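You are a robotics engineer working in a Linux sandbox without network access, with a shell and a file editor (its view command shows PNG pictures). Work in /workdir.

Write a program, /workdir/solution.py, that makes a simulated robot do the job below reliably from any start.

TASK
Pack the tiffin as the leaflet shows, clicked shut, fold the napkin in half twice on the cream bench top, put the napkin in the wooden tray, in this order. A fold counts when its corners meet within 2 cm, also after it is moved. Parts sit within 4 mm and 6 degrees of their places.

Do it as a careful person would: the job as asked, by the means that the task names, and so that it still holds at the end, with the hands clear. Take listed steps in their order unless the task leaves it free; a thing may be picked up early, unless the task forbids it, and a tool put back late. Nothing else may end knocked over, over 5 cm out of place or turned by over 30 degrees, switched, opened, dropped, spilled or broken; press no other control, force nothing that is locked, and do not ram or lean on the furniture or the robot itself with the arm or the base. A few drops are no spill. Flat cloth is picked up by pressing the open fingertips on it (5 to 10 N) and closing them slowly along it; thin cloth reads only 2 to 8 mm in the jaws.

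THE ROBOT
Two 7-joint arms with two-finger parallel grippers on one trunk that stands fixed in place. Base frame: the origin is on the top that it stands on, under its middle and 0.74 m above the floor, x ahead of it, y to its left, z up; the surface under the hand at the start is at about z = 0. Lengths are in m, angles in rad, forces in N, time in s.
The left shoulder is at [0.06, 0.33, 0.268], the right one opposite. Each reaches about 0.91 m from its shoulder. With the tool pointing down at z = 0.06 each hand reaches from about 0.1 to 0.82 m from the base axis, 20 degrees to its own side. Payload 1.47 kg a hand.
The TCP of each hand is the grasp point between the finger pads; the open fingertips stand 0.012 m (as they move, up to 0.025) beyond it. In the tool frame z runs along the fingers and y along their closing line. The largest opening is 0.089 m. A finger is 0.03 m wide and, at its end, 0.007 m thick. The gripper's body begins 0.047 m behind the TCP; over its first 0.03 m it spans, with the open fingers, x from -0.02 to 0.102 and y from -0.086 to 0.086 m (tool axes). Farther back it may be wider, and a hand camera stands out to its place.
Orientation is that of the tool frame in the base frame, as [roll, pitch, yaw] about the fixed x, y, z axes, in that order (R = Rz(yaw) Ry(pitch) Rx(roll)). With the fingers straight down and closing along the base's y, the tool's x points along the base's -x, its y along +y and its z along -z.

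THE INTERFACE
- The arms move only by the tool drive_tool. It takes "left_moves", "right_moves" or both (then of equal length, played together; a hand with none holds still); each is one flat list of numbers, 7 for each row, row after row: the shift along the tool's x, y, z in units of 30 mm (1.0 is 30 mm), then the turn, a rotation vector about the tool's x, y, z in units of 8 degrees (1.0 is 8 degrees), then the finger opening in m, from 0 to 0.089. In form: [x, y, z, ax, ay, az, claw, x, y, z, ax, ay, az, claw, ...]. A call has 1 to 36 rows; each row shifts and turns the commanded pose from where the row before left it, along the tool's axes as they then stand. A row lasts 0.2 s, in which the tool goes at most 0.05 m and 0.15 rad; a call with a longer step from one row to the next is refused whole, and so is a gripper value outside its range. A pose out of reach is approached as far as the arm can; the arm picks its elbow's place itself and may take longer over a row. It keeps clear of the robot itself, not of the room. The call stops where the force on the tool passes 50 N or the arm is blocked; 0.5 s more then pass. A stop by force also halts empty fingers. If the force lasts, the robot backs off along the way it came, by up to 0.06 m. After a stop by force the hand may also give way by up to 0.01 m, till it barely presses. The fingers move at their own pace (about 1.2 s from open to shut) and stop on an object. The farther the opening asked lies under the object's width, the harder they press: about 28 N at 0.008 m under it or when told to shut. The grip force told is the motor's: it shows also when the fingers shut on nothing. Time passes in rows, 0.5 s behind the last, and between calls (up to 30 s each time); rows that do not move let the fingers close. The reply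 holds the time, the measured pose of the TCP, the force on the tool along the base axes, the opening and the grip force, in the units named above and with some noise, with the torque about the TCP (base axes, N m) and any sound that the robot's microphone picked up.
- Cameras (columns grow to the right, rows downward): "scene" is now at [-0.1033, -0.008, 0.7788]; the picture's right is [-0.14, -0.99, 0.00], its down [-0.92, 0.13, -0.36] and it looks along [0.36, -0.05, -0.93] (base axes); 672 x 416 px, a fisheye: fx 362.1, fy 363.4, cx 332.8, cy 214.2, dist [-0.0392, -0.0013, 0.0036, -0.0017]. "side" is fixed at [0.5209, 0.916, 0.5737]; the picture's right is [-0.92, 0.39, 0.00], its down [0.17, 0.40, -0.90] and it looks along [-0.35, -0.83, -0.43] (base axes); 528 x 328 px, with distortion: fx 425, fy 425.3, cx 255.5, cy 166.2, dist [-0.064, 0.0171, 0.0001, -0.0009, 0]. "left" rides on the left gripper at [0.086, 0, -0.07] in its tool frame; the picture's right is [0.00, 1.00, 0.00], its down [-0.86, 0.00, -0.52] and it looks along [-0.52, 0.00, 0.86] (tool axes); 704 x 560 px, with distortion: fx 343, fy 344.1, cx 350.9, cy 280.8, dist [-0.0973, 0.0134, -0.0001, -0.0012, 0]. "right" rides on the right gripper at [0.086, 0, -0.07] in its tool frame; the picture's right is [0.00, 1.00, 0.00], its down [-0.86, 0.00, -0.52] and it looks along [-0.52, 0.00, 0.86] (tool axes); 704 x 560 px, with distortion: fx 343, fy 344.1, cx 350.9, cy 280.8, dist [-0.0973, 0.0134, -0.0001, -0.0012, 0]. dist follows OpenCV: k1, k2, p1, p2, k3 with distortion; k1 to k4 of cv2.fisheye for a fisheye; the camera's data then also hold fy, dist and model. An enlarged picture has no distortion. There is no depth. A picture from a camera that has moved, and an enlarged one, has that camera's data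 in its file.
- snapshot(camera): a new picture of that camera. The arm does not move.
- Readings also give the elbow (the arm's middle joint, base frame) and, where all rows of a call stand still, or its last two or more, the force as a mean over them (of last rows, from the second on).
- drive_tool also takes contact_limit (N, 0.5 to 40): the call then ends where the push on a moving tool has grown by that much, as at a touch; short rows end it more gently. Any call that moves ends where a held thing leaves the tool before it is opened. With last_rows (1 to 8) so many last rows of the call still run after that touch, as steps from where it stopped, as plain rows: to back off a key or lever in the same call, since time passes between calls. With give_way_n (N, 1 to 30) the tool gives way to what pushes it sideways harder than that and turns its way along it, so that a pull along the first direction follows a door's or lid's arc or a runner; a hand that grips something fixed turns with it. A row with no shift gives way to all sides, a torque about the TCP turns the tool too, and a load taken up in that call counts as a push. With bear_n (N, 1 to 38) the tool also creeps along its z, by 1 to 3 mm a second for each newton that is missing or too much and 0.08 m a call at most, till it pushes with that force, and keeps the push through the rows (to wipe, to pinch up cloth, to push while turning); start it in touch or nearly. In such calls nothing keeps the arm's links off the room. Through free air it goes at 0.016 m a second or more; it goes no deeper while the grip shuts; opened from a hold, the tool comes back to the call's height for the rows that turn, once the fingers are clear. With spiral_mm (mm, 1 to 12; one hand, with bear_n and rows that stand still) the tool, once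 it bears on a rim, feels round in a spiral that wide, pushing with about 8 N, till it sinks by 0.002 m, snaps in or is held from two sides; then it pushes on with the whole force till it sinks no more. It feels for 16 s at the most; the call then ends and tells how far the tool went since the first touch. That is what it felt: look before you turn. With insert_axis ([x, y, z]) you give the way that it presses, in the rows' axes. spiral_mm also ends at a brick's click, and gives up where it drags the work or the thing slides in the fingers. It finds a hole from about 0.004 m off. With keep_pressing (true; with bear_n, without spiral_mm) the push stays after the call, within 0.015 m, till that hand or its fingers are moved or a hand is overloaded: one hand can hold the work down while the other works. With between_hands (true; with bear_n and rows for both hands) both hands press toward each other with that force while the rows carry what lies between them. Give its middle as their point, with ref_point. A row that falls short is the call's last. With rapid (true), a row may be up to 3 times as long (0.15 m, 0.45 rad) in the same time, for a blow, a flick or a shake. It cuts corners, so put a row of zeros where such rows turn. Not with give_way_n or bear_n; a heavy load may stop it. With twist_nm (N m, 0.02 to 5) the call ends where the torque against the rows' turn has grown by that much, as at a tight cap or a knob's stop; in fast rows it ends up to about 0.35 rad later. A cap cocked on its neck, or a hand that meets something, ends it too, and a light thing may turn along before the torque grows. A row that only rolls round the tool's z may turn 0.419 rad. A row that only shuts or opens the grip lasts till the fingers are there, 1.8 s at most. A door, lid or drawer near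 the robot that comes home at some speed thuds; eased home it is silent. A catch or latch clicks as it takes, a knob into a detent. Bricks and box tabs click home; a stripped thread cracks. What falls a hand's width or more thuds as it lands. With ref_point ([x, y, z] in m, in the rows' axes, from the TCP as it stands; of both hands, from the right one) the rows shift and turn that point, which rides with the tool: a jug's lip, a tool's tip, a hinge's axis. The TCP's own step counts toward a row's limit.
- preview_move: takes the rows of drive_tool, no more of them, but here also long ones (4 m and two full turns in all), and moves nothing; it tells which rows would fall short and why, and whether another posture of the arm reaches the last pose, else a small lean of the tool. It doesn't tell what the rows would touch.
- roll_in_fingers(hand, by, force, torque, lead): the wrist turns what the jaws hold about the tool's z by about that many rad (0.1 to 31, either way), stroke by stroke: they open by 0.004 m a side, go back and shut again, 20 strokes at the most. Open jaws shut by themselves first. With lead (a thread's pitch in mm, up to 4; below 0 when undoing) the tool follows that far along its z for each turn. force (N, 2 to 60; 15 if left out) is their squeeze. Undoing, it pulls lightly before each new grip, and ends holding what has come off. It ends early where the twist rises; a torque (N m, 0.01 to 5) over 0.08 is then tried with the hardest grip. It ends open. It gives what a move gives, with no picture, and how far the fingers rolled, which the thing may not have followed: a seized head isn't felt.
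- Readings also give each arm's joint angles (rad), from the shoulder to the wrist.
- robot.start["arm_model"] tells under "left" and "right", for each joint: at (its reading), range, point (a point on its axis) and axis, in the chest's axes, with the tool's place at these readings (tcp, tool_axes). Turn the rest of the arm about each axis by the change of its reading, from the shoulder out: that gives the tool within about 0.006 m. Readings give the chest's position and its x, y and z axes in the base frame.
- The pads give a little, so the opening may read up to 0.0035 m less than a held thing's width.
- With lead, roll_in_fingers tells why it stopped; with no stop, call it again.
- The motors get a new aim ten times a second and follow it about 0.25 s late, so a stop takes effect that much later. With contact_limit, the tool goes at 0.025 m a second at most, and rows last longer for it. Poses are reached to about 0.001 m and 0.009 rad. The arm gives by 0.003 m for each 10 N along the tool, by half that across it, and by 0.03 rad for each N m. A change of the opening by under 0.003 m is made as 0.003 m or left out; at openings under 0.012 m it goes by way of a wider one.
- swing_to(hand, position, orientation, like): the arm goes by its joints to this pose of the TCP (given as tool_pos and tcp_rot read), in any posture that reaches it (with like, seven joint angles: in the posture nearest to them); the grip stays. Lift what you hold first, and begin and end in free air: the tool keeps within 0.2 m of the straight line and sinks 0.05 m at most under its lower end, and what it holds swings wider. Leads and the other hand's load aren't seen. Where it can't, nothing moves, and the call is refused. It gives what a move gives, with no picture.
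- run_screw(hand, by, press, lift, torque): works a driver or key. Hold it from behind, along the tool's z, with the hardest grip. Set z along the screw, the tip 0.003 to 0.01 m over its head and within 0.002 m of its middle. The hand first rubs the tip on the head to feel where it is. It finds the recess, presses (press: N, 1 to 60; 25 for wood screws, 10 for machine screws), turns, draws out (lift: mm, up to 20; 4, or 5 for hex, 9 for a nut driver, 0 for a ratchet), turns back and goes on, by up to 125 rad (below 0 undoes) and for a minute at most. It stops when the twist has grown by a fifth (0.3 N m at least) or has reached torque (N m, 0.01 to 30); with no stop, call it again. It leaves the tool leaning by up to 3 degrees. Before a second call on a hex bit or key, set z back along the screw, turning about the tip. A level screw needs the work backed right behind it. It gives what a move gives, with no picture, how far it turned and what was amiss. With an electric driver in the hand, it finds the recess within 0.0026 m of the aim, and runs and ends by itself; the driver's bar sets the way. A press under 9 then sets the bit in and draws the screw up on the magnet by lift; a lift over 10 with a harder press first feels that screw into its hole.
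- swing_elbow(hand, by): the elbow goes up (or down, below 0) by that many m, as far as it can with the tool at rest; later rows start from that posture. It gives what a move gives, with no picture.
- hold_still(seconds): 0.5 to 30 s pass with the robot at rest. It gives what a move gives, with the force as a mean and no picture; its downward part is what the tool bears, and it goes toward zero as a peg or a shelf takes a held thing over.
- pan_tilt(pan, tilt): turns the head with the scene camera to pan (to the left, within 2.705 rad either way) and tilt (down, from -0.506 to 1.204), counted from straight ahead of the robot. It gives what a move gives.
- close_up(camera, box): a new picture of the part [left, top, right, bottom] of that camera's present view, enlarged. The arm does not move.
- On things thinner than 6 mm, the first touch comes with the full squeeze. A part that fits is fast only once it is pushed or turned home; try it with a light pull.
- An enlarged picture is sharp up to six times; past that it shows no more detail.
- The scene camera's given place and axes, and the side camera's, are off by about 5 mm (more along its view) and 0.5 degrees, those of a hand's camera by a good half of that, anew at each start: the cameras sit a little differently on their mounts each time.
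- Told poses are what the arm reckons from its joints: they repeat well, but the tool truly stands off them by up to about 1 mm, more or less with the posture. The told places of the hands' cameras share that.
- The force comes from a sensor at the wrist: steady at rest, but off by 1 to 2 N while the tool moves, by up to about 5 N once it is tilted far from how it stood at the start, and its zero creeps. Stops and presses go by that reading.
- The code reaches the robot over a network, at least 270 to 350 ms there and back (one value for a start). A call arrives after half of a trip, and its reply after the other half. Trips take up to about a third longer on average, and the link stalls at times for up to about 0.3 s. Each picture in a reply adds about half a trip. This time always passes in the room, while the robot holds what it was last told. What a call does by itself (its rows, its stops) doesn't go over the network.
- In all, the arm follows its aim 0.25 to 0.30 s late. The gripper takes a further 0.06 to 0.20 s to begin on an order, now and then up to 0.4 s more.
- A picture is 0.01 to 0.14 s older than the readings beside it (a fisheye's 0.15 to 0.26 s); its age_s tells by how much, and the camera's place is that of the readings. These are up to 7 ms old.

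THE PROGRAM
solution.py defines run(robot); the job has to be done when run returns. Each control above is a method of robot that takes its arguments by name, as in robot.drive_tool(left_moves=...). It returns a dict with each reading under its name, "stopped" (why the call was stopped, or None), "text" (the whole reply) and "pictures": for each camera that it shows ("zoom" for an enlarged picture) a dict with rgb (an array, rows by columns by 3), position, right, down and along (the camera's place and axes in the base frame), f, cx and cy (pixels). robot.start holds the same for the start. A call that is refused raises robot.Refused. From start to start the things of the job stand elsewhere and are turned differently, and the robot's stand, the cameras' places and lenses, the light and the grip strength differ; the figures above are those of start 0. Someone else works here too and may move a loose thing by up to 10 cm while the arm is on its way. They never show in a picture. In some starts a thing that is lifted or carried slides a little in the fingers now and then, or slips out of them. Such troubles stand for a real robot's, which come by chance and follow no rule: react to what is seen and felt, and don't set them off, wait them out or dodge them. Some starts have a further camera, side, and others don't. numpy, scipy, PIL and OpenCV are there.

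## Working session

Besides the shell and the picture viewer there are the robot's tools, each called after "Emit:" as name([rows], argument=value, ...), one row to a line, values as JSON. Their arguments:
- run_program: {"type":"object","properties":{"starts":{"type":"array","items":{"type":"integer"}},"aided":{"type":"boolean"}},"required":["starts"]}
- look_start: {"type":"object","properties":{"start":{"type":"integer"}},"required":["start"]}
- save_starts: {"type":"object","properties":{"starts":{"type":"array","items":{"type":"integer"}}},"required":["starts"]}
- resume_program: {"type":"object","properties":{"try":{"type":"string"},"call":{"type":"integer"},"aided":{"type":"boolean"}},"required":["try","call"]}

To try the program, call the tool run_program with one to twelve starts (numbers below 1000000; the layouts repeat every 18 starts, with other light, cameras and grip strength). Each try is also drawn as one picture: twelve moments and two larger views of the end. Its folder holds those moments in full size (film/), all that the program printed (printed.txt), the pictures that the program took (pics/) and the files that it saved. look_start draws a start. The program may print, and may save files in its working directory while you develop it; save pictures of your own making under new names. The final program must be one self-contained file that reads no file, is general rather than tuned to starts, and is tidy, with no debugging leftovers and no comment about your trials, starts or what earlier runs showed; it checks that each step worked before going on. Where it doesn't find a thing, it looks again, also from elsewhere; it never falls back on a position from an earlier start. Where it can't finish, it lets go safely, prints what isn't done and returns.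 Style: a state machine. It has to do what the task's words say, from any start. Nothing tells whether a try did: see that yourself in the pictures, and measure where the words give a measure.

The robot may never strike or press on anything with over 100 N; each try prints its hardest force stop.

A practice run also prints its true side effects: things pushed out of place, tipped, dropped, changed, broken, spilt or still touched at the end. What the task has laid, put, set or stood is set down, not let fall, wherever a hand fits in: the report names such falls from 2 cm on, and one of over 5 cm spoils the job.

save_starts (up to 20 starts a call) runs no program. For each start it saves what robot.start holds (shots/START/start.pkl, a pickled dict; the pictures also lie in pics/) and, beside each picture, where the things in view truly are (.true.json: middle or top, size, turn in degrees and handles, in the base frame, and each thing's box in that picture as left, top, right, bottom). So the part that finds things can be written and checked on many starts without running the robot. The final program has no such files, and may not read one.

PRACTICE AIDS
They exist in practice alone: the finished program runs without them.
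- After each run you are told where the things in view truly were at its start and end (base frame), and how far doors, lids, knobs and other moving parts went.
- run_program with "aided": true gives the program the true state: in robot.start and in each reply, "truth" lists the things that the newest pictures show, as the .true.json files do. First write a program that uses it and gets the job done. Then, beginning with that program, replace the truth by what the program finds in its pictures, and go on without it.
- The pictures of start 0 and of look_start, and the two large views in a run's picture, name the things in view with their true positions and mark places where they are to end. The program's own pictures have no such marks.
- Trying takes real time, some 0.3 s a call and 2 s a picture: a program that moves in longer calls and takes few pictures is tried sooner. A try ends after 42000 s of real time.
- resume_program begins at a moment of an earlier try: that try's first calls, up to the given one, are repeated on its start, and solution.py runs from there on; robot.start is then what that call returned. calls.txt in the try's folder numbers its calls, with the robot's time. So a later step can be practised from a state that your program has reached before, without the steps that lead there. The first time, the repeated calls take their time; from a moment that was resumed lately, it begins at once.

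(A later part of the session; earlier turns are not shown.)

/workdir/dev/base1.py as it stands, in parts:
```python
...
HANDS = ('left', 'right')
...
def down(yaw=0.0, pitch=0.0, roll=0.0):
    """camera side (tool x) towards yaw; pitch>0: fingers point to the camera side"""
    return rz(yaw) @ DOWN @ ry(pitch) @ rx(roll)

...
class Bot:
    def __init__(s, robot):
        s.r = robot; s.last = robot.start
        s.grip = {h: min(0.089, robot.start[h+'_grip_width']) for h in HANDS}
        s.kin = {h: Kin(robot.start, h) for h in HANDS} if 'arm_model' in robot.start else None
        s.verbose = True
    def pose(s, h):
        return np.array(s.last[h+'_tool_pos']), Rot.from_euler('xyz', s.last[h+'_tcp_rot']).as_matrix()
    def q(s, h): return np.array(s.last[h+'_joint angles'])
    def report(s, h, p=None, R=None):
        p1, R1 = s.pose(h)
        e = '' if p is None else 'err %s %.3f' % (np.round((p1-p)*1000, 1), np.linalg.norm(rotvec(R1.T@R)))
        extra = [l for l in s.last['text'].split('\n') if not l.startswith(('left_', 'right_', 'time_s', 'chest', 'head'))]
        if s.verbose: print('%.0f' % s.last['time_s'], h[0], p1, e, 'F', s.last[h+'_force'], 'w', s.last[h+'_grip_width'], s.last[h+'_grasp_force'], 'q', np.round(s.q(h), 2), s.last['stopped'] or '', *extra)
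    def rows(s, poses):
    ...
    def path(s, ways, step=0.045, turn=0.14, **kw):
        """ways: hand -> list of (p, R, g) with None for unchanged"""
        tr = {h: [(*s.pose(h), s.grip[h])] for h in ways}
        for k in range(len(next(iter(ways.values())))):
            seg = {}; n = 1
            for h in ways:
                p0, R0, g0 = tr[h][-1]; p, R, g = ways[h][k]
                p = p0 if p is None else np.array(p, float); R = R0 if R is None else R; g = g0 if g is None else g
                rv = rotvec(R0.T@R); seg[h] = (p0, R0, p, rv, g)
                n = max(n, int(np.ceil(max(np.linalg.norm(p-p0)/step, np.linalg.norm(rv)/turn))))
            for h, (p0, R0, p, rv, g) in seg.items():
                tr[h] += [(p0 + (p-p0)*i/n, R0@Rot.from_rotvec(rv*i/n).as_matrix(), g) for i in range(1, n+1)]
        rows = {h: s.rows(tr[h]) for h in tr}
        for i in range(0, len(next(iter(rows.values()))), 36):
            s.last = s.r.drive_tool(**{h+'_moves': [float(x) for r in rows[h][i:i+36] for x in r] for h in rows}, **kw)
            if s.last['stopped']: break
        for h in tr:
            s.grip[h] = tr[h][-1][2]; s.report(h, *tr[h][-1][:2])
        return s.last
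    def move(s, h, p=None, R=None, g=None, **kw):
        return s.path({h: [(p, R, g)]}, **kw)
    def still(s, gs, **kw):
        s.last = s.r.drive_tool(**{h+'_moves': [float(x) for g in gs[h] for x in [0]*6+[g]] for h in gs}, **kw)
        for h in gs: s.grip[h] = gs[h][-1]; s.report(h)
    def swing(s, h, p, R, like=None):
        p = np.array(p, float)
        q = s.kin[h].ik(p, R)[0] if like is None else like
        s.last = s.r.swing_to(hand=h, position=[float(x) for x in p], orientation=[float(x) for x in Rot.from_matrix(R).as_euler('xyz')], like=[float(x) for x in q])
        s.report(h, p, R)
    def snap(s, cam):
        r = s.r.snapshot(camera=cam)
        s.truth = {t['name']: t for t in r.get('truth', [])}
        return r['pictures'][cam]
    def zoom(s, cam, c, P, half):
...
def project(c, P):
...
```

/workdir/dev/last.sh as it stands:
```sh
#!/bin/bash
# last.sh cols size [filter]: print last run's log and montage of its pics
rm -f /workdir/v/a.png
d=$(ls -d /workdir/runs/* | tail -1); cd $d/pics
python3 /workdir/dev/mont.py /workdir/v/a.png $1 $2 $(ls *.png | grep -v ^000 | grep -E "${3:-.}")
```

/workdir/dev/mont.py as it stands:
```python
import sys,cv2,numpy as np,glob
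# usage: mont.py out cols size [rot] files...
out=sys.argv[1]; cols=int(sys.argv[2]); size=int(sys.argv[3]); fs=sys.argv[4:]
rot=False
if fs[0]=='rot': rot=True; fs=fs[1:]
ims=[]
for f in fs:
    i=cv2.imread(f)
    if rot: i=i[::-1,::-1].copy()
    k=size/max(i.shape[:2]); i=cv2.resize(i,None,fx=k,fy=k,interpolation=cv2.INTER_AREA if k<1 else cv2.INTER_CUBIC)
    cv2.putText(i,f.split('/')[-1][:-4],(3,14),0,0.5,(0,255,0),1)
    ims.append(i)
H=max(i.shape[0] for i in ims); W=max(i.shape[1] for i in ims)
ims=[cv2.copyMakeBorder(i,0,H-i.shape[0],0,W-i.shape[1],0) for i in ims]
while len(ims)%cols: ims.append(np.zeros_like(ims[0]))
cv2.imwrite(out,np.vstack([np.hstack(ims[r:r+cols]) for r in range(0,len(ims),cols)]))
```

View /workdir/v/a.png

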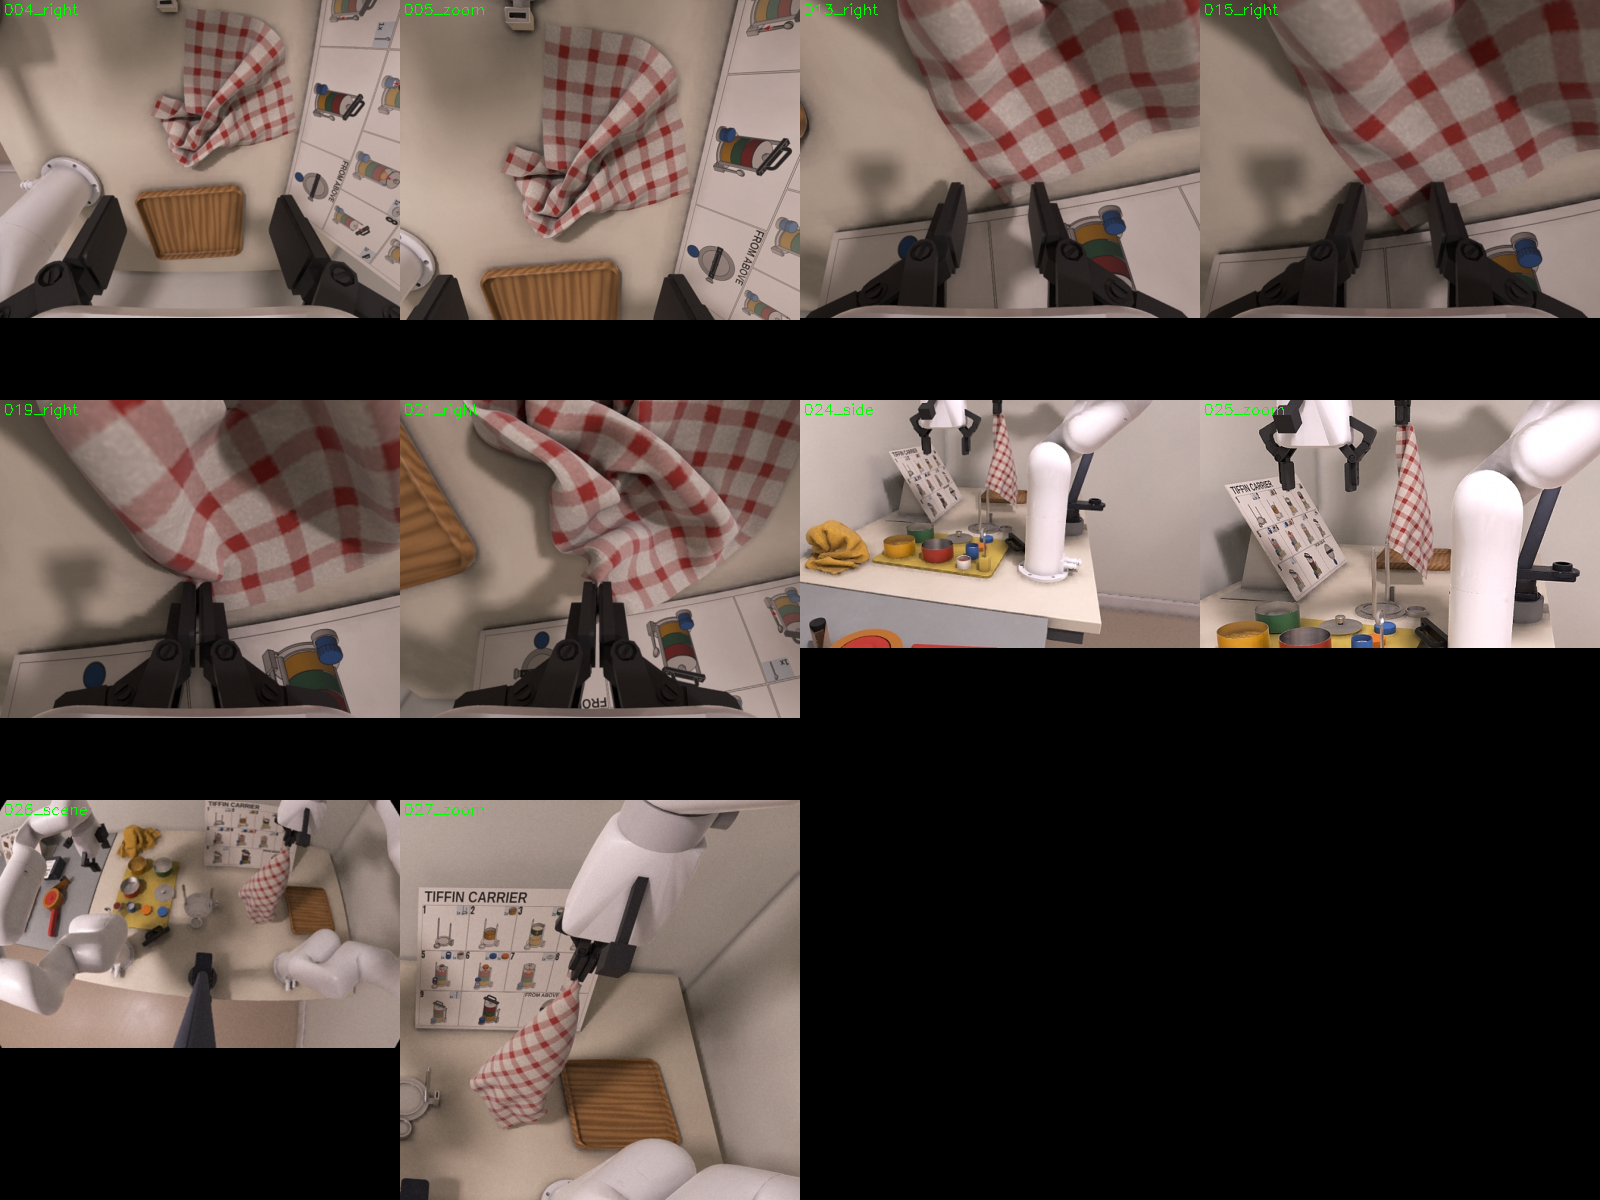

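```bash
cd /workdir
cat > dev/tools.py <<'EOF'
import pickle, json, glob, cv2, numpy as np, sys, os
sys.path.insert(0,'/workdir/dev')
from base1 import project
def load(path):
    c=json.load(open(path[:-4]+'.json'))
    for k in ('position','right','down','along','dist'):
        if k in c: c[k]=np.array(c[k],float)
    c['rgb']=cv2.imread(path)[:,:,::-1].copy()
    return c
def start(s): return pickle.load(open(f'/workdir/shots/{s}/start.pkl','rb'))
def truth(s):
    th={}
    for f in glob.glob(f'/workdir/shots/{s}/pics/*.true.json'):
        for t in json.load(open(f))['things']: th[t['name']]=t
    return th
def top(c, x0,x1,y0,y1,z=0,res=0.001):
    X,Y=np.meshgrid(np.arange(x1,x0,-res),np.arange(y1,y0,-res),indexing='ij')
    uv=project(c,np.stack([X,Y,X*0+z],-1)).astype(np.float32)
    return cv2.remap(c['rgb'],uv[...,0],uv[...,1],cv2.INTER_LINEAR)
def grid(ims,cols,out='/workdir/v/a.png'):
    H=max(i.shape[0] for i in ims); W=max(i.shape[1] for i in ims)
    ims=[cv2.copyMakeBorder(i,0,H-i.shape[0],0,W-i.shape[1],0) for i in ims]
    while len(ims)%cols: ims.append(np.zeros_like(ims[0]))
    cv2.imwrite(out,np.vstack([np.hstack(ims[r:r+cols]) for r in range(0,len(ims),cols)])[:,:,::-1])
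EOF
python3 - <<'EOF'
import sys; sys.path.insert(0,'/workdir/dev')
from tools import *
ims=[]
for s in range(18):
    d=start(s); t=truth(s); c=t['tiffin carrier']['centre']
    im=top(d['pictures']['right'],c[0]-0.11,c[0]+0.11,c[1]-0.15,c[1]+0.09,0.01,0.001)
    cv2.putText(im,str(s),(3,14),0,0.5,(0,255,0),1); ims.append(im)
grid(ims,6)
EOF
```

```text
(no output)
```

View /workdir/v/a.png

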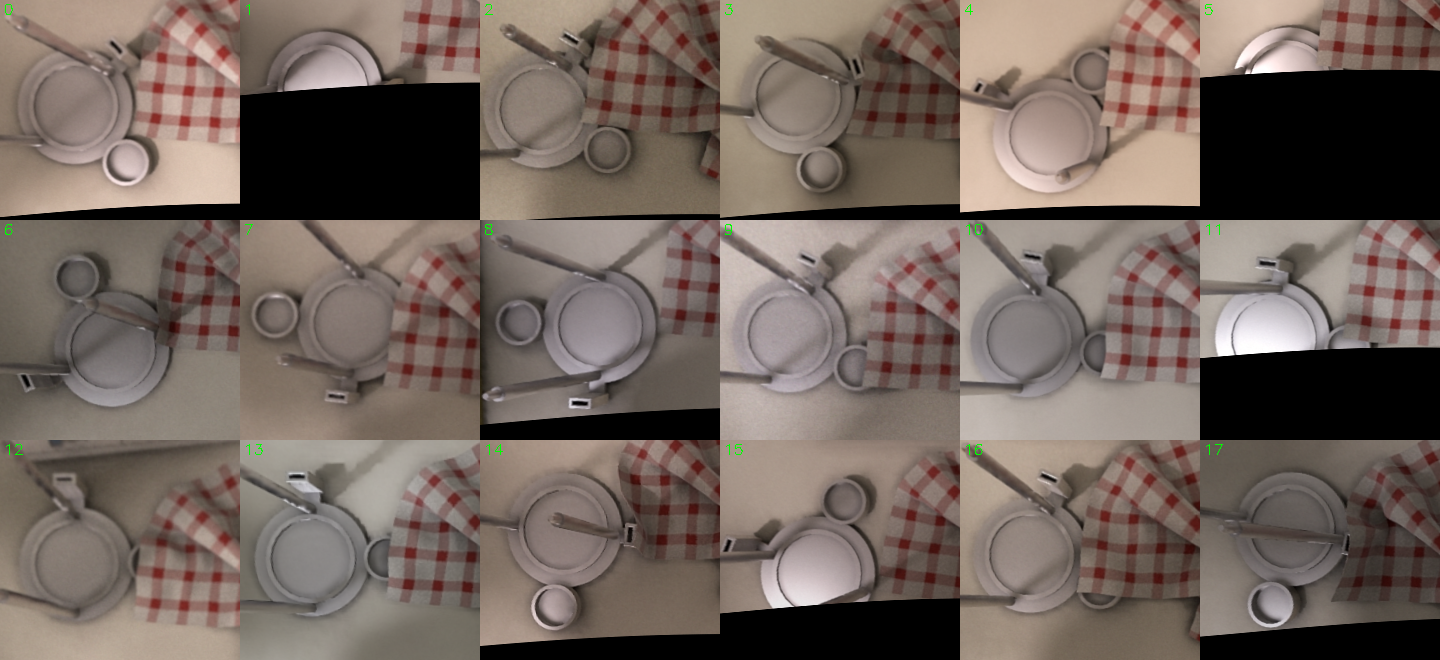

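```bash
cd /workdir; python3 - <<'EOF'
import sys; sys.path.insert(0,'/workdir/dev')
from tools import *
ims=[]
for s in (0,12,15,17):
    d=start(s); t=truth(s); by=t['cream bench top']['top'][1]
    im=top(d['pictures']['scene'],-0.15,0.7,-0.75,0.75,0.0,0.002).copy()
    for x in np.arange(-0.1,0.7,0.1): cv2.line(im,(0,int((0.7-x)/0.002)),(750,int((0.7-x)/0.002)),(0,0,255) if abs(x)<1e-6 else (0,200,0),1)
    for y in np.arange(-0.7,0.75,0.1): cv2.line(im,(int((0.75-y)/0.002),0),(int((0.75-y)/0.002),425),(0,0,255) if abs(y)<1e-6 else (0,200,0),1)
    cv2.putText(im,str(s),(3,14),0,0.5,(0,255,0),1); ims.append(im)
grid(ims,2)
EOF
```

```text
(no output)
```

View /workdir/v/a.png

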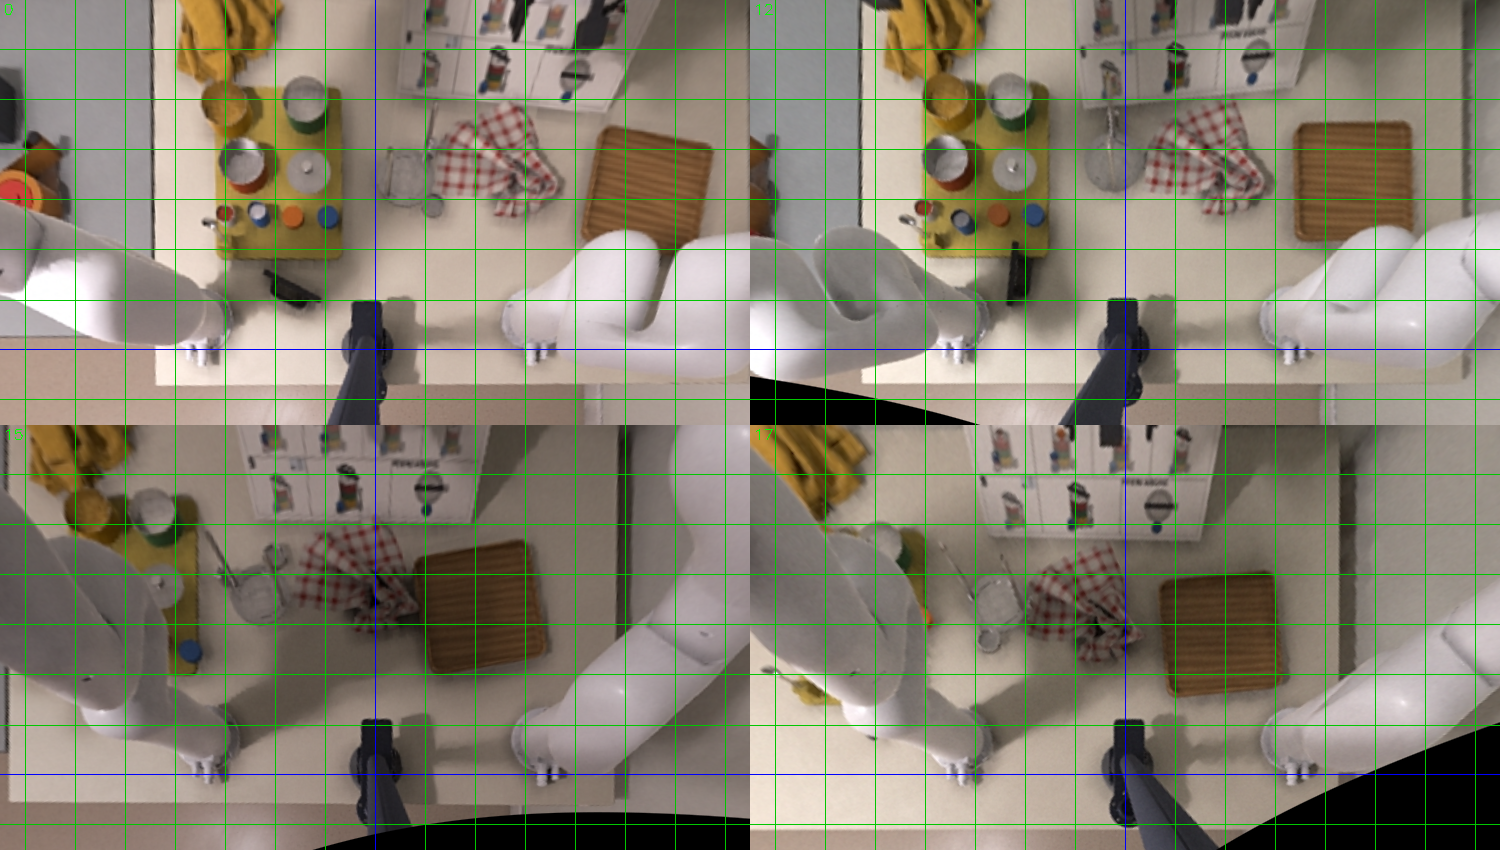

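```bash
cd /workdir; python3 - <<'EOF'
s=open('dev/base1.py').read()
s=s.replace("""        s.verbose = True
""","""        s.verbose = True
        s.cmd = {h: s.pose(h) for h in HANDS}
    def sync(s, h):
        p, R = s.pose(h); s.cmd[h] = (p - np.array([0, 0, 0.0003*s.last[h+'_force'][2]]), R)
""")
s=s.replace("tr = {h: [(*s.pose(h), s.grip[h])] for h in ways}","tr = {h: [(*s.cmd[h], s.grip[h])] for h in ways}")
s=s.replace("""            s.grip[h] = tr[h][-1][2]; s.report(h, *tr[h][-1][:2])
""","""            s.grip[h] = tr[h][-1][2]; s.report(h, *tr[h][-1][:2]); s.cmd[h] = tr[h][-1][:2]
            if s.last['stopped'] or 'bear_n' in kw or np.linalg.norm(s.pose(h)[0]-s.cmd[h][0]) > 0.008: s.sync(h)
""")
s=s.replace("s.grip[h] = gs[h][-1]; s.report(h)","s.grip[h] = gs[h][-1]; s.report(h); 'bear_n' in kw and s.sync(h)")
s=s.replace("""        s.report(h, p, R)
    def snap""","""        s.report(h, p, R); s.cmd[h] = (p, R)
    def pinch(s, h, P, R, w=0.035, f=7):
        P = np.array([P[0], P[1], 0.0])
        s.path({h: [(P+[0,0,0.08], R, w), (P+[0,0,0.04], R, w)]})
        s.move(h, P+[0,0,0.015], contact_limit=3, step=0.005)
        s.still({h: list(np.linspace(w, 0.012, 5))+[0.0]}, bear_n=f)
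    def nap(s, cam='scene'):
        s.snap(cam); n = s.truth['napkin']; print('NAP', n['own_corners'], n['top_z'], n['lies_open'])
        return np.array(n['own_corners'])
    def snap""")
s=s.replace("""s.last['stopped'] or '', *extra)""","""(s.last['stopped'] or '')[:70], *extra)""")
s=s.replace("'time_s', 'chest', 'head'))]","'time_s', 'chest', 'head', 'stopped', 'left joints', 'right joints'))]")
open('dev/base1.py','w').write(s)
EOF
cat dev/base1.py > solution.py; cat >> solution.py <<'EOF'

def run(robot):
    b = Bot(robot)
    t0 = time.time()
    b.swing('left', [0.3,0.35,0.3], down(90*D))
    R = down(-60*D)
    b.swing('right', [0.36,-0.19,0.2], R)
    b.move('right', [0.36,-0.19,0.08], g=0.07)
    b.move('right', [0.36,-0.19,0.03], contact_limit=3, step=0.01)
    b.still({'right':[0.0]})
    b.snap('right')
    b.path({'right':[([0.36,-0.19,0.05],None,None),([0.26,-0.23,0.05],None,None),([0.26,-0.23,0.035],None,None)]}, step=0.015)
    b.still({'right':[0.06]})
    b.move('right', [0.3,-0.2,0.25], down(-90*D))
    C = b.nap('right')
    e = C[3,:2]-C[2,:2]; e /= np.linalg.norm(e); e = np.r_[e,0]; n = np.array([e[1],-e[0],0]); a = np.arctan2(e[1],e[0])
    def inward(k, ang): return C[k] + 0.03*np.array([np.cos(ang),np.sin(ang),0])
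    b.pinch('right', inward(3, np.pi), down(a))
    b.move('right', b.cmd['right'][0]+[0,0,0.015]); b.snap('right')
    P = inward(2, -45*D)
    b.swing('left', [P[0]-0.02,P[1],0.28], down(-135*D))
    b.pinch('left', P, down(-135*D))
    b.move('left', b.cmd['left'][0]+[0,0,0.015]); b.snap('left')
    pl, pr = b.cmd['left'][0], b.cmd['right'][0]
    b.path({'left':[(pl+[0,0,0.2],None,None),([0.3,-0.07,0.38],down(180*D+90*D),None)], 'right':[(pr+[0,0,0.2],None,None),([0.3,-0.32,0.38],down(-90*D),None)]}, step=0.03)
    b.nap(); b.snap('side'); b.snap('left'); b.snap('right')
    print('real', time.time()-t0)
EOF
```

```text
(no output)
```

Emit:
run_program(starts=[1], aided=true)

```text
start 1: the program ran to its end; ended at 56 s after 26 calls; force stops 0; side effects: napkin is still touched; picture: runs/006_start1/film.png
truly, at the start (base frame, m): tiffin carrier middle [0.271, 0.029, 0.077], turned -91.0 degrees; yellow tin middle [0.462, 0.327, 0.029], turned -92.0 degrees; green tin middle [0.457, 0.207, 0.029], turned -92.0 degrees; red tin middle [0.345, 0.332, 0.029], turned -92.0 degrees; pickle pot middle [0.257, 0.372, 0.022], turned -92.0 degrees; steel cover middle [0.336, 0.185, 0.022], turned 90.0 degrees; tiffin spoon middle [0.206, 0.372, 0.066], turned -92.0 degrees; salt pot middle [0.254, 0.308, 0.027], turned -92.0 degrees; pickle lid middle [0.251, 0.245, 0.016], turned 88.0 degrees; carrying handle middle [0.156, 0.197, 0.014], turned 128.0 degrees; salt lid middle [0.249, 0.177, 0.016], turned 88.0 degrees; napkin middle [0.356, -0.18, 0.014], its own corners [[0.338, -0.231, 0.001], [0.256, -0.178, 0.03], [0.315, -0.033, 0.001], [0.505, -0.216, 0.003]], 41% lying open; cream bench top top [0.332, -0.075, 0.0], turned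 90.0 degrees; napkin tray top [0.317, -0.454, 0.005], turned -84.0 degrees; leaflet middle [0.603, -0.175, 0.133], turned -87.0 degrees; yellow chopping board middle [0.345, 0.272, 0.023], turned -92.0 degrees
truly, at the end (base frame, m): tiffin carrier middle [0.271, 0.029, 0.077], turned -91.0 degrees; yellow tin middle [0.462, 0.327, 0.029], turned -92.0 degrees; green tin middle [0.457, 0.207, 0.029], turned -92.0 degrees; red tin middle [0.345, 0.332, 0.029], turned -92.0 degrees; pickle pot middle [0.257, 0.372, 0.022], turned -92.0 degrees; steel cover middle [0.336, 0.185, 0.022], turned 90.0 degrees; tiffin spoon middle [0.206, 0.372, 0.066], turned -92.0 degrees; salt pot middle [0.254, 0.308, 0.027], turned -92.0 degrees; pickle lid middle [0.251, 0.245, 0.016], turned 88.0 degrees; carrying handle middle [0.156, 0.197, 0.014], turned 128.0 degrees; salt lid middle [0.249, 0.177, 0.016], turned 88.0 degrees; napkin middle [0.293, -0.198, 0.235], its own corners [[0.318, -0.335, 0.089], [0.244, -0.069, 0.099], [0.295, -0.073, 0.342], [0.311, -0.336, 0.352]], 9% lying open; cream bench top top [0.332, -0.075, 0.0], turned 90.0 degrees; napkin tray top [0.317, -0.454, 0.005], turned -84.0 degrees; wooden tray middle [0.317, -0.454, 0.011], turned -84.0 degrees; leaflet middle [0.603, -0.175, 0.133], turned -87.0 degrees
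2.73  0.    0.6   1.48] 
16 r [ 0.3593 -0.1899  0.0303] err [-0.7  0.1  0.3] 0.003 F [0.2, 0.2, 0.2] w 0.0699 0.0 q [ 0.42 -0.01  0.02  2.75 -0.    0.4   1.49] 
19 r [ 0.3597 -0.1897  0.0306]  F [0.6, 0.0, 2.6] w 0.0037 27.8 q [ 0.42 -0.01  0.02  2.75  0.    0.4   1.48] 
22 r [ 0.2598 -0.2302  0.0346] err [-0.2 -0.2 -0.4] 0.004 F [0.2, -0.2, 0.7] w 0.0037 27.7 q [ 0.46 -0.41  0.    3.11  0.    0.45  1.51] 
24 r [ 0.2599 -0.2301  0.0347]  F [0.3, 0.1, -0.1] w 0.06 0.1 q [ 0.46 -0.41  0.    3.11  0.    0.45  1.51] 
26 r [ 0.3    -0.2005  0.2499] err [ 0.  -0.5 -0.1] 0.005 F [0.7, 0.1, -0.2] w 0.06 0.1 q [ 0.35 -0.73  0.12  2.59  0.09  1.28  1.98] 
NAP [[0.243, -0.277, 0.001], [0.162, -0.196, 0.008], [0.235, -0.075, 0.001], [0.399, -0.239, 0.003]] 0.051 0.38
29 r [ 0.3689 -0.2394  0.0402] err [-0.1 -0.4  0.2] 0.001 F [0.4, 0.3, -0.1] w 0.0352 0.0 q [ 0.41 -0.08 -0.13  2.78 -0.02  0.44  1.08] 
31 r [ 0.37   -0.2391  0.0259] err [ 1.  -0.1 10.9] 0.003 F [0.1, 0.2, 1.4] w 0.0352 0.1 q [ 0.41 -0.02 -0.12  2.78 -0.01  0.38  1.08] stopped in row 5 (right hand): the force on the tool changed by as muc
35 r [ 0.3708 -0.2387  0.0258]  F [0.8, -0.8, 6.1] w 0.0021 27.8 q [ 0.41 -0.02 -0.12  2.78 -0.    0.38  1.08] 
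36 r [ 0.3693 -0.2393  0.0375] err [-1.5 -0.6 -1.5] 0.000 F [0.0, -0.1, 0.1] w 0.0021 28.1 q [ 0.4  -0.07 -0.12  2.78 -0.02  0.42  1.09] 
40 l [ 0.2357 -0.0969  0.2799] err [-0.5 -0.7 -0.1] 0.006 F [0.1, -0.2, -0.2] w 0.0888 0.0 q [ 1.04 -0.05  0.14  1.95  0.    1.25 -1.18] 
43 l [ 0.2564 -0.0962  0.0401] err [0.2 0.  0.1] 0.003 F [0.2, -0.2, -0.1] w 0.0347 0.1 q [ 1.1   0.31  0.03  2.25 -0.02  0.58 -1.21] 
44 l [ 0.2567 -0.0958  0.0257] err [ 0.5  0.4 10.7] 0.004 F [0.0, 0.3, 1.5] w 0.0347 0.3 q [ 1.1   0.35  0.04  2.25 -0.02  0.54 -1.21] stopped in row 5 (left hand): the force on the tool changed by as much
48 l [ 0.2563 -0.0978  0.0255]  F [-0.6, 0.2, 7.2] w 0.0021 28.0 q [ 1.1   0.35  0.04  2.25 -0.02  0.53 -1.2 ] 
49 l [ 0.2557 -0.0961  0.0365] err [-0.6  1.7 -1.8] 0.009 F [0.2, -0.5, -0.3] w 0.0021 28.1 q [ 1.1   0.32  0.04  2.25 -0.03  0.57 -1.19] 
53 l [ 0.3005 -0.0716  0.378 ] err [ 0.5 -1.6 -2. ] 0.005 F [-0.1, -4.0, -0.5] w 0.0021 27.6 q [ 0.98 -0.01  0.05  1.62  0.    1.54 -0.54] 
53 r [ 0.2974 -0.3197  0.3787] err [-2.6  0.3 -1.3] 0.003 F [0.1, 3.8, -0.1] w 0.0021 27.7 q [ 0.11 -0.79 -0.04  2.25 -0.03  1.68  1.65] 
NAP [[0.337, -0.326, 0.091], [0.252, -0.059, 0.099], [0.295, -0.073, 0.342], [0.31, -0.336, 0.352]] 0.366 0.1
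real 186.2563407421112
```

```bash
cd /workdir; dev/last.sh 4 400; head -12 $(ls -d runs/* | tail -1)/printed.txt
```

```text
6 l [0.2997 0.3499 0.2996] err [-0.3 -0.1 -0.4] 0.002 F [0.2, 0.1, 0.0] w 0.0888 0.1 q [-0.11 -0.84  0.02  2.51  0.01  1.48  1.47] 
11 r [ 0.36   -0.1897  0.1997] err [ 0.   0.3 -0.3] 0.003 F [0.2, 0.0, 0.1] w 0.0888 0.1 q [ 0.44 -0.45 -0.    2.56 -0.    1.03  1.49] 
13 r [ 0.3596 -0.1902  0.0799] err [-0.4 -0.2 -0.1] 0.002 F [0.1, 0.1, 0.0] w 0.0699 0.0 q [ 0.43 -0.18  0.01  2.73  0.    0.6   1.48] 
16 r [ 0.3593 -0.1899  0.0303] err [-0.7  0.1  0.3] 0.003 F [0.2, 0.2, 0.2] w 0.0699 0.0 q [ 0.42 -0.01  0.02  2.75 -0.    0.4   1.49] 
19 r [ 0.3597 -0.1897  0.0306]  F [0.6, 0.0, 2.6] w 0.0037 27.8 q [ 0.42 -0.01  0.02  2.75  0.    0.4   1.48] 
22 r [ 0.2598 -0.2302  0.0346] err [-0.2 -0.2 -0.4] 0.004 F [0.2, -0.2, 0.7] w 0.0037 27.7 q [ 0.46 -0.41  0.    3.11  0.    0.45  1.51] 
24 r [ 0.2599 -0.2301  0.0347]  F [0.3, 0.1, -0.1] w 0.06 0.1 q [ 0.46 -0.41  0.    3.11  0.    0.45  1.51] 
26 r [ 0.3    -0.2005  0.2499] err [ 0.  -0.5 -0.1] 0.005 F [0.7, 0.1, -0.2] w 0.06 0.1 q [ 0.35 -0.73  0.12  2.59  0.09  1.28  1.98] 
NAP [[0.243, -0.277, 0.001], [0.162, -0.196, 0.008], [0.235, -0.075, 0.001], [0.399, -0.239, 0.003]] 0.051 0.38
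29 r [ 0.3689 -0.2394  0.0402] err [-0.1 -0.4  0.2] 0.001 F [0.4, 0.3, -0.1] w 0.0352 0.0 q [ 0.41 -0.08 -0.13  2.78 -0.02  0.44  1.08] 
31 r [ 0.37   -0.2391  0.0259] err [ 1.  -0.1 10.9] 0.003 F [0.1, 0.2, 1.4] w 0.0352 0.1 q [ 0.41 -0.02 -0.12  2.78 -0.01  0.38  1.08] stopped in row 5 (right hand): the force on the tool changed by as muc
35 r [ 0.3708 -0.2387  0.0258]  F [0.8, -0.8, 6.1] w 0.0021 27.8 q [ 0.41 -0.02 -0.12  2.78 -0.    0.38  1.08] 
```

View /workdir/v/a.png

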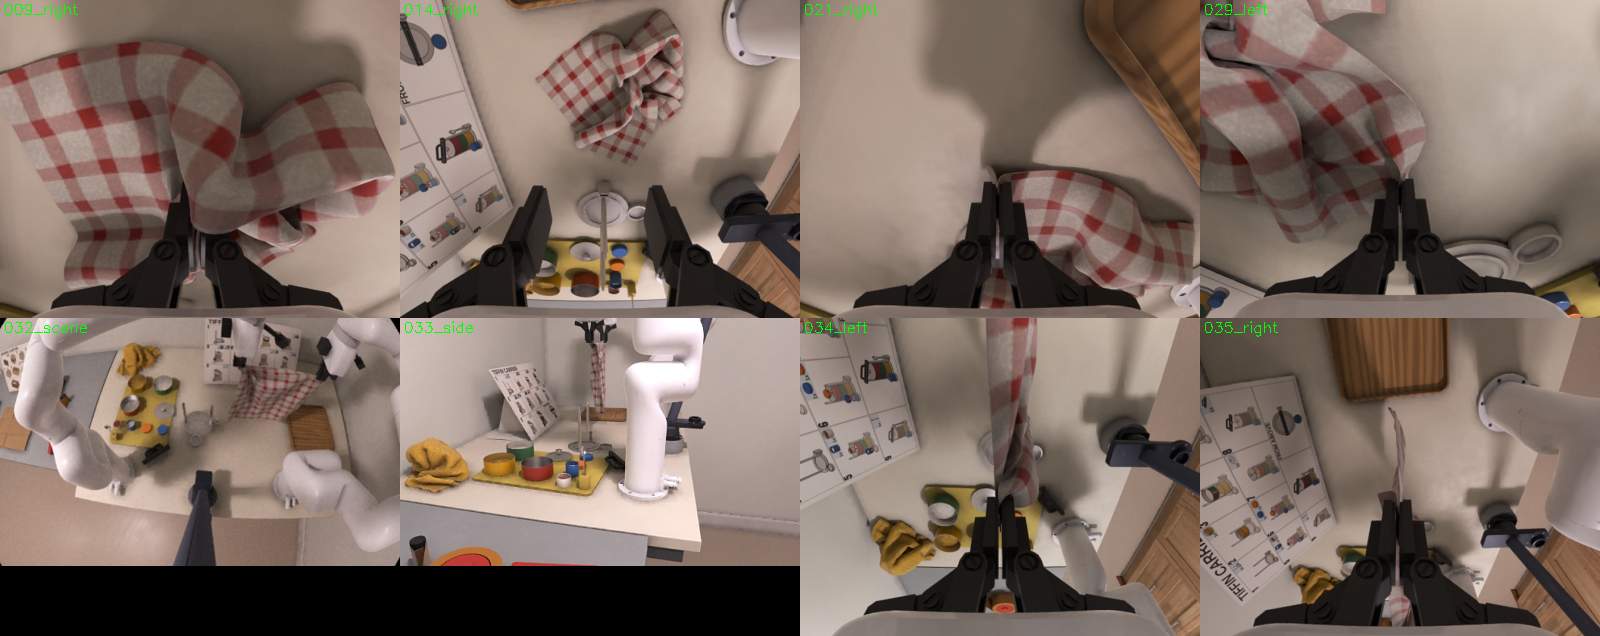

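```bash
cd /workdir
tail -7 runs/006_start1/calls.txt
cat dev/base1.py > solution.py; cat >> solution.py <<'EOF'

def run(robot):
    b = Bot(robot); print('arm_model' in robot.start)
    b.grip = {'left':0.0,'right':0.0}
    t0 = time.time()
    def both(pts, d=0.243, **kw):
        b.path({'left':[([x,-0.195+d/2,z],None,None) for x,z in pts], 'right':[([x,-0.195-d/2,z],None,None) for x,z in pts]}, **kw)
    both([(0.45,0.33)], step=0.03)
    b.nap()
    both([(0.44,0.295),(0.38,0.24),(0.28,0.15)], step=0.015)
    b.nap(); b.snap('left'); b.snap('right')
    both([(0.25,0.15)], step=0.015)
    C = b.nap()
    x = (C[0,0]+C[1,0])/2 - 0.02
    both([(x-0.13,0.15),(x-0.07,0.125),(x-0.02,0.075),(x,0.04),(x,0.032)], step=0.015)
    b.nap(); b.snap('left'); b.snap('right')
    b.still({'left':[0.03],'right':[0.03]})
    b.nap()
    both([(x,0.2)], step=0.03)
    b.nap(); b.snap('left'); b.snap('right')
    print('real', time.time()-t0)
EOF
```

```text
20 49.3 s drive_tool
21 49.6 s snapshot
22 53.3 s drive_tool
23 53.7 s snapshot
24 54.2 s snapshot
25 54.7 s snapshot
26 55.2 s snapshot
```

Emit:
resume_program(try="006_start1", call=22, aided=true)

```text
start 1: the program ran to its end; ended at 77 s after 18 calls; force stops 0; side effects: none; picture: runs/007_start1/film.png
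truly, at the start (base frame, m): tiffin carrier middle [0.271, 0.029, 0.077], turned -91.0 degrees; yellow tin middle [0.462, 0.327, 0.029], turned -92.0 degrees; green tin middle [0.457, 0.207, 0.029], turned -92.0 degrees; red tin middle [0.345, 0.332, 0.029], turned -92.0 degrees; pickle pot middle [0.257, 0.372, 0.022], turned -92.0 degrees; steel cover middle [0.336, 0.185, 0.022], turned 90.0 degrees; tiffin spoon middle [0.206, 0.372, 0.066], turned -92.0 degrees; salt pot middle [0.254, 0.308, 0.027], turned -92.0 degrees; pickle lid middle [0.251, 0.245, 0.016], turned 88.0 degrees; carrying handle middle [0.156, 0.197, 0.014], turned 128.0 degrees; salt lid middle [0.249, 0.177, 0.016], turned 88.0 degrees; napkin middle [0.356, -0.18, 0.014], its own corners [[0.338, -0.231, 0.001], [0.256, -0.178, 0.03], [0.315, -0.033, 0.001], [0.505, -0.216, 0.003]], 41% lying open; cream bench top top [0.332, -0.075, 0.0], turned 90.0 degrees; napkin tray top [0.317, -0.454, 0.005], turned -84.0 degrees; leaflet middle [0.603, -0.175, 0.133], turned -87.0 degrees; yellow chopping board middle [0.345, 0.272, 0.023], turned -92.0 degrees
truly, at the end (base frame, m): tiffin carrier middle [0.271, 0.029, 0.077], turned -91.0 degrees; yellow tin middle [0.462, 0.327, 0.029], turned -92.0 degrees; green tin middle [0.457, 0.207, 0.029], turned -92.0 degrees; red tin middle [0.345, 0.332, 0.029], turned -92.0 degrees; pickle pot middle [0.257, 0.372, 0.022], turned -92.0 degrees; steel cover middle [0.336, 0.185, 0.022], turned 90.0 degrees; tiffin spoon middle [0.206, 0.372, 0.066], turned -92.0 degrees; salt pot middle [0.254, 0.308, 0.027], turned -92.0 degrees; pickle lid middle [0.251, 0.245, 0.016], turned 88.0 degrees; carrying handle middle [0.156, 0.197, 0.014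], turned 128.0 degrees; salt lid middle [0.249, 0.177, 0.016], turned 88.0 degrees; napkin middle [0.368, -0.195, 0.006], its own corners [[0.459, -0.326, 0.002], [0.404, -0.043, 0.001], [0.389, -0.064, 0.002], [0.444, -0.329, 0.006]], 43% lying open; cream bench top top [0.332, -0.075, 0.0], turned 90.0 degrees; napkin tray top [0.327, -0.452, 0.005], turned -86.0 degrees; wooden tray middle [0.327, -0.452, 0.011], turned -86.0 degrees; leaflet middle [0.603, -0.175, 0.133], turned -87.0 degrees
True
55 l [ 0.4512 -0.0732  0.3309] err [1.2 0.3 0.9] 0.003 F [0.0, -1.2, 0.1] w 0.0021 28.0 q [ 0.89  0.31 -0.11  1.35  0.03  1.49 -0.79] 
55 r [ 0.4511 -0.3178  0.3308] err [ 1.1 -1.3  0.8] 0.002 F [0.1, 1.0, -0.1] w 0.0021 28.0 q [ 0.12 -0.3  -0.07  2.05 -0.02  1.39  1.62] 
NAP [[0.46, -0.334, 0.039], [0.376, -0.077, 0.054], [0.446, -0.074, 0.293], [0.463, -0.334, 0.301]] 0.317 0.11
60 l [ 0.2801 -0.0717  0.1498] err [ 0.1  1.8 -0.2] 0.003 F [0.0, -1.8, 0.0] w 0.0021 27.3 q [ 1.03  0.06  0.04  2.2  -0.    0.88 -0.5 ] 
60 r [ 0.2818 -0.3172  0.1495] err [ 1.8 -0.7 -0.5] 0.002 F [0.2, 1.6, -0.1] w 0.0021 27.9 q [ 0.1  -0.87 -0.05  2.96 -0.04  1.06  1.66] 
NAP [[0.466, -0.304, 0.01], [0.421, -0.052, 0.001], [0.276, -0.072, 0.112], [0.294, -0.333, 0.121]] 0.137 0.48
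64 l [ 0.25   -0.0714  0.1499] err [ 0.   2.1 -0.1] 0.004 F [0.3, -2.1, -0.2] w 0.0021 28.2 q [ 1.06  0.02  0.07  2.26  0.    0.87 -0.44] 
64 r [ 0.2513 -0.3173  0.1489] err [ 1.3 -0.8 -1.1] 0.002 F [0.0, 2.0, -0.1] w 0.0021 27.9 q [ 0.12 -1.06 -0.06  3.03 -0.05  1.18  1.68] 
NAP [[0.449, -0.317, 0.01], [0.403, -0.045, 0.001], [0.246, -0.072, 0.113], [0.264, -0.334, 0.121]] 0.136 0.54
68 l [ 0.4063 -0.0709  0.0326] err [0.3 2.6 0.6] 0.002 F [0.3, -1.9, 0.7] w 0.0021 27.5 q [ 0.91  0.49 -0.05  1.99  0.04  0.67 -0.74] 
68 r [ 0.416  -0.3168  0.0461] err [10.  -0.3 14.1] 0.028 F [-1.7, 2.4, 29.2] w 0.0021 28.3 q [ 0.13 -0.   -0.09  2.68 -0.03  0.44  1.64] 
NAP [[0.459, -0.321, 0.005], [0.404, -0.043, 0.001], [0.395, -0.073, 0.001], [0.429, -0.331, 0.023]] 0.033 0.4
73 l [ 0.4058 -0.0701  0.0321]  F [0.2, 0.0, 0.2] w 0.0299 0.0 q [ 0.91  0.49 -0.05  2.    0.04  0.67 -0.74] 
73 r [ 0.4168 -0.3163  0.0462]  F [-0.1, 0.3, -0.1] w 0.0299 0.1 q [ 0.13 -0.01 -0.09  2.68 -0.03  0.44  1.64] 
NAP [[0.459, -0.324, 0.003], [0.403, -0.043, 0.001], [0.377, -0.071, 0.001], [0.442, -0.332, 0.024]] 0.028 0.41
76 l [ 0.406  -0.0708  0.2007] err [0.  2.7 0.7] 0.004 F [0.0, -0.1, -0.2] w 0.0299 0.0 q [ 0.89  0.22 -0.03  1.84  0.01  1.08 -0.72] 
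76 r [ 0.4016 -0.3194  0.1947] err [-4.4 -2.9 -5.3] 0.027 F [-0.2, 0.3, 0.0] w 0.0299 0.1 q [ 0.1  -0.4  -0.07  2.53 -0.04  1.01  1.63] 
NAP [[0.459, -0.326, 0.002], [0.404, -0.043, 0.001], [0.389, -0.064, 0.002], [0.444, -0.329, 0.006]] 0.024 0.43
real 110.45050191879272
```

```bash
cd /workdir; dev/last.sh 4 400; head -5 $(ls -d runs/* | tail -1)/printed.txt
```

```text
True
55 l [ 0.4512 -0.0732  0.3309] err [1.2 0.3 0.9] 0.003 F [0.0, -1.2, 0.1] w 0.0021 28.0 q [ 0.89  0.31 -0.11  1.35  0.03  1.49 -0.79] 
55 r [ 0.4511 -0.3178  0.3308] err [ 1.1 -1.3  0.8] 0.002 F [0.1, 1.0, -0.1] w 0.0021 28.0 q [ 0.12 -0.3  -0.07  2.05 -0.02  1.39  1.62] 
NAP [[0.46, -0.334, 0.039], [0.376, -0.077, 0.054], [0.446, -0.074, 0.293], [0.463, -0.334, 0.301]] 0.317 0.11
60 l [ 0.2801 -0.0717  0.1498] err [ 0.1  1.8 -0.2] 0.003 F [0.0, -1.8, 0.0] w 0.0021 27.3 q [ 1.03  0.06  0.04  2.2  -0.    0.88 -0.5 ] 
```

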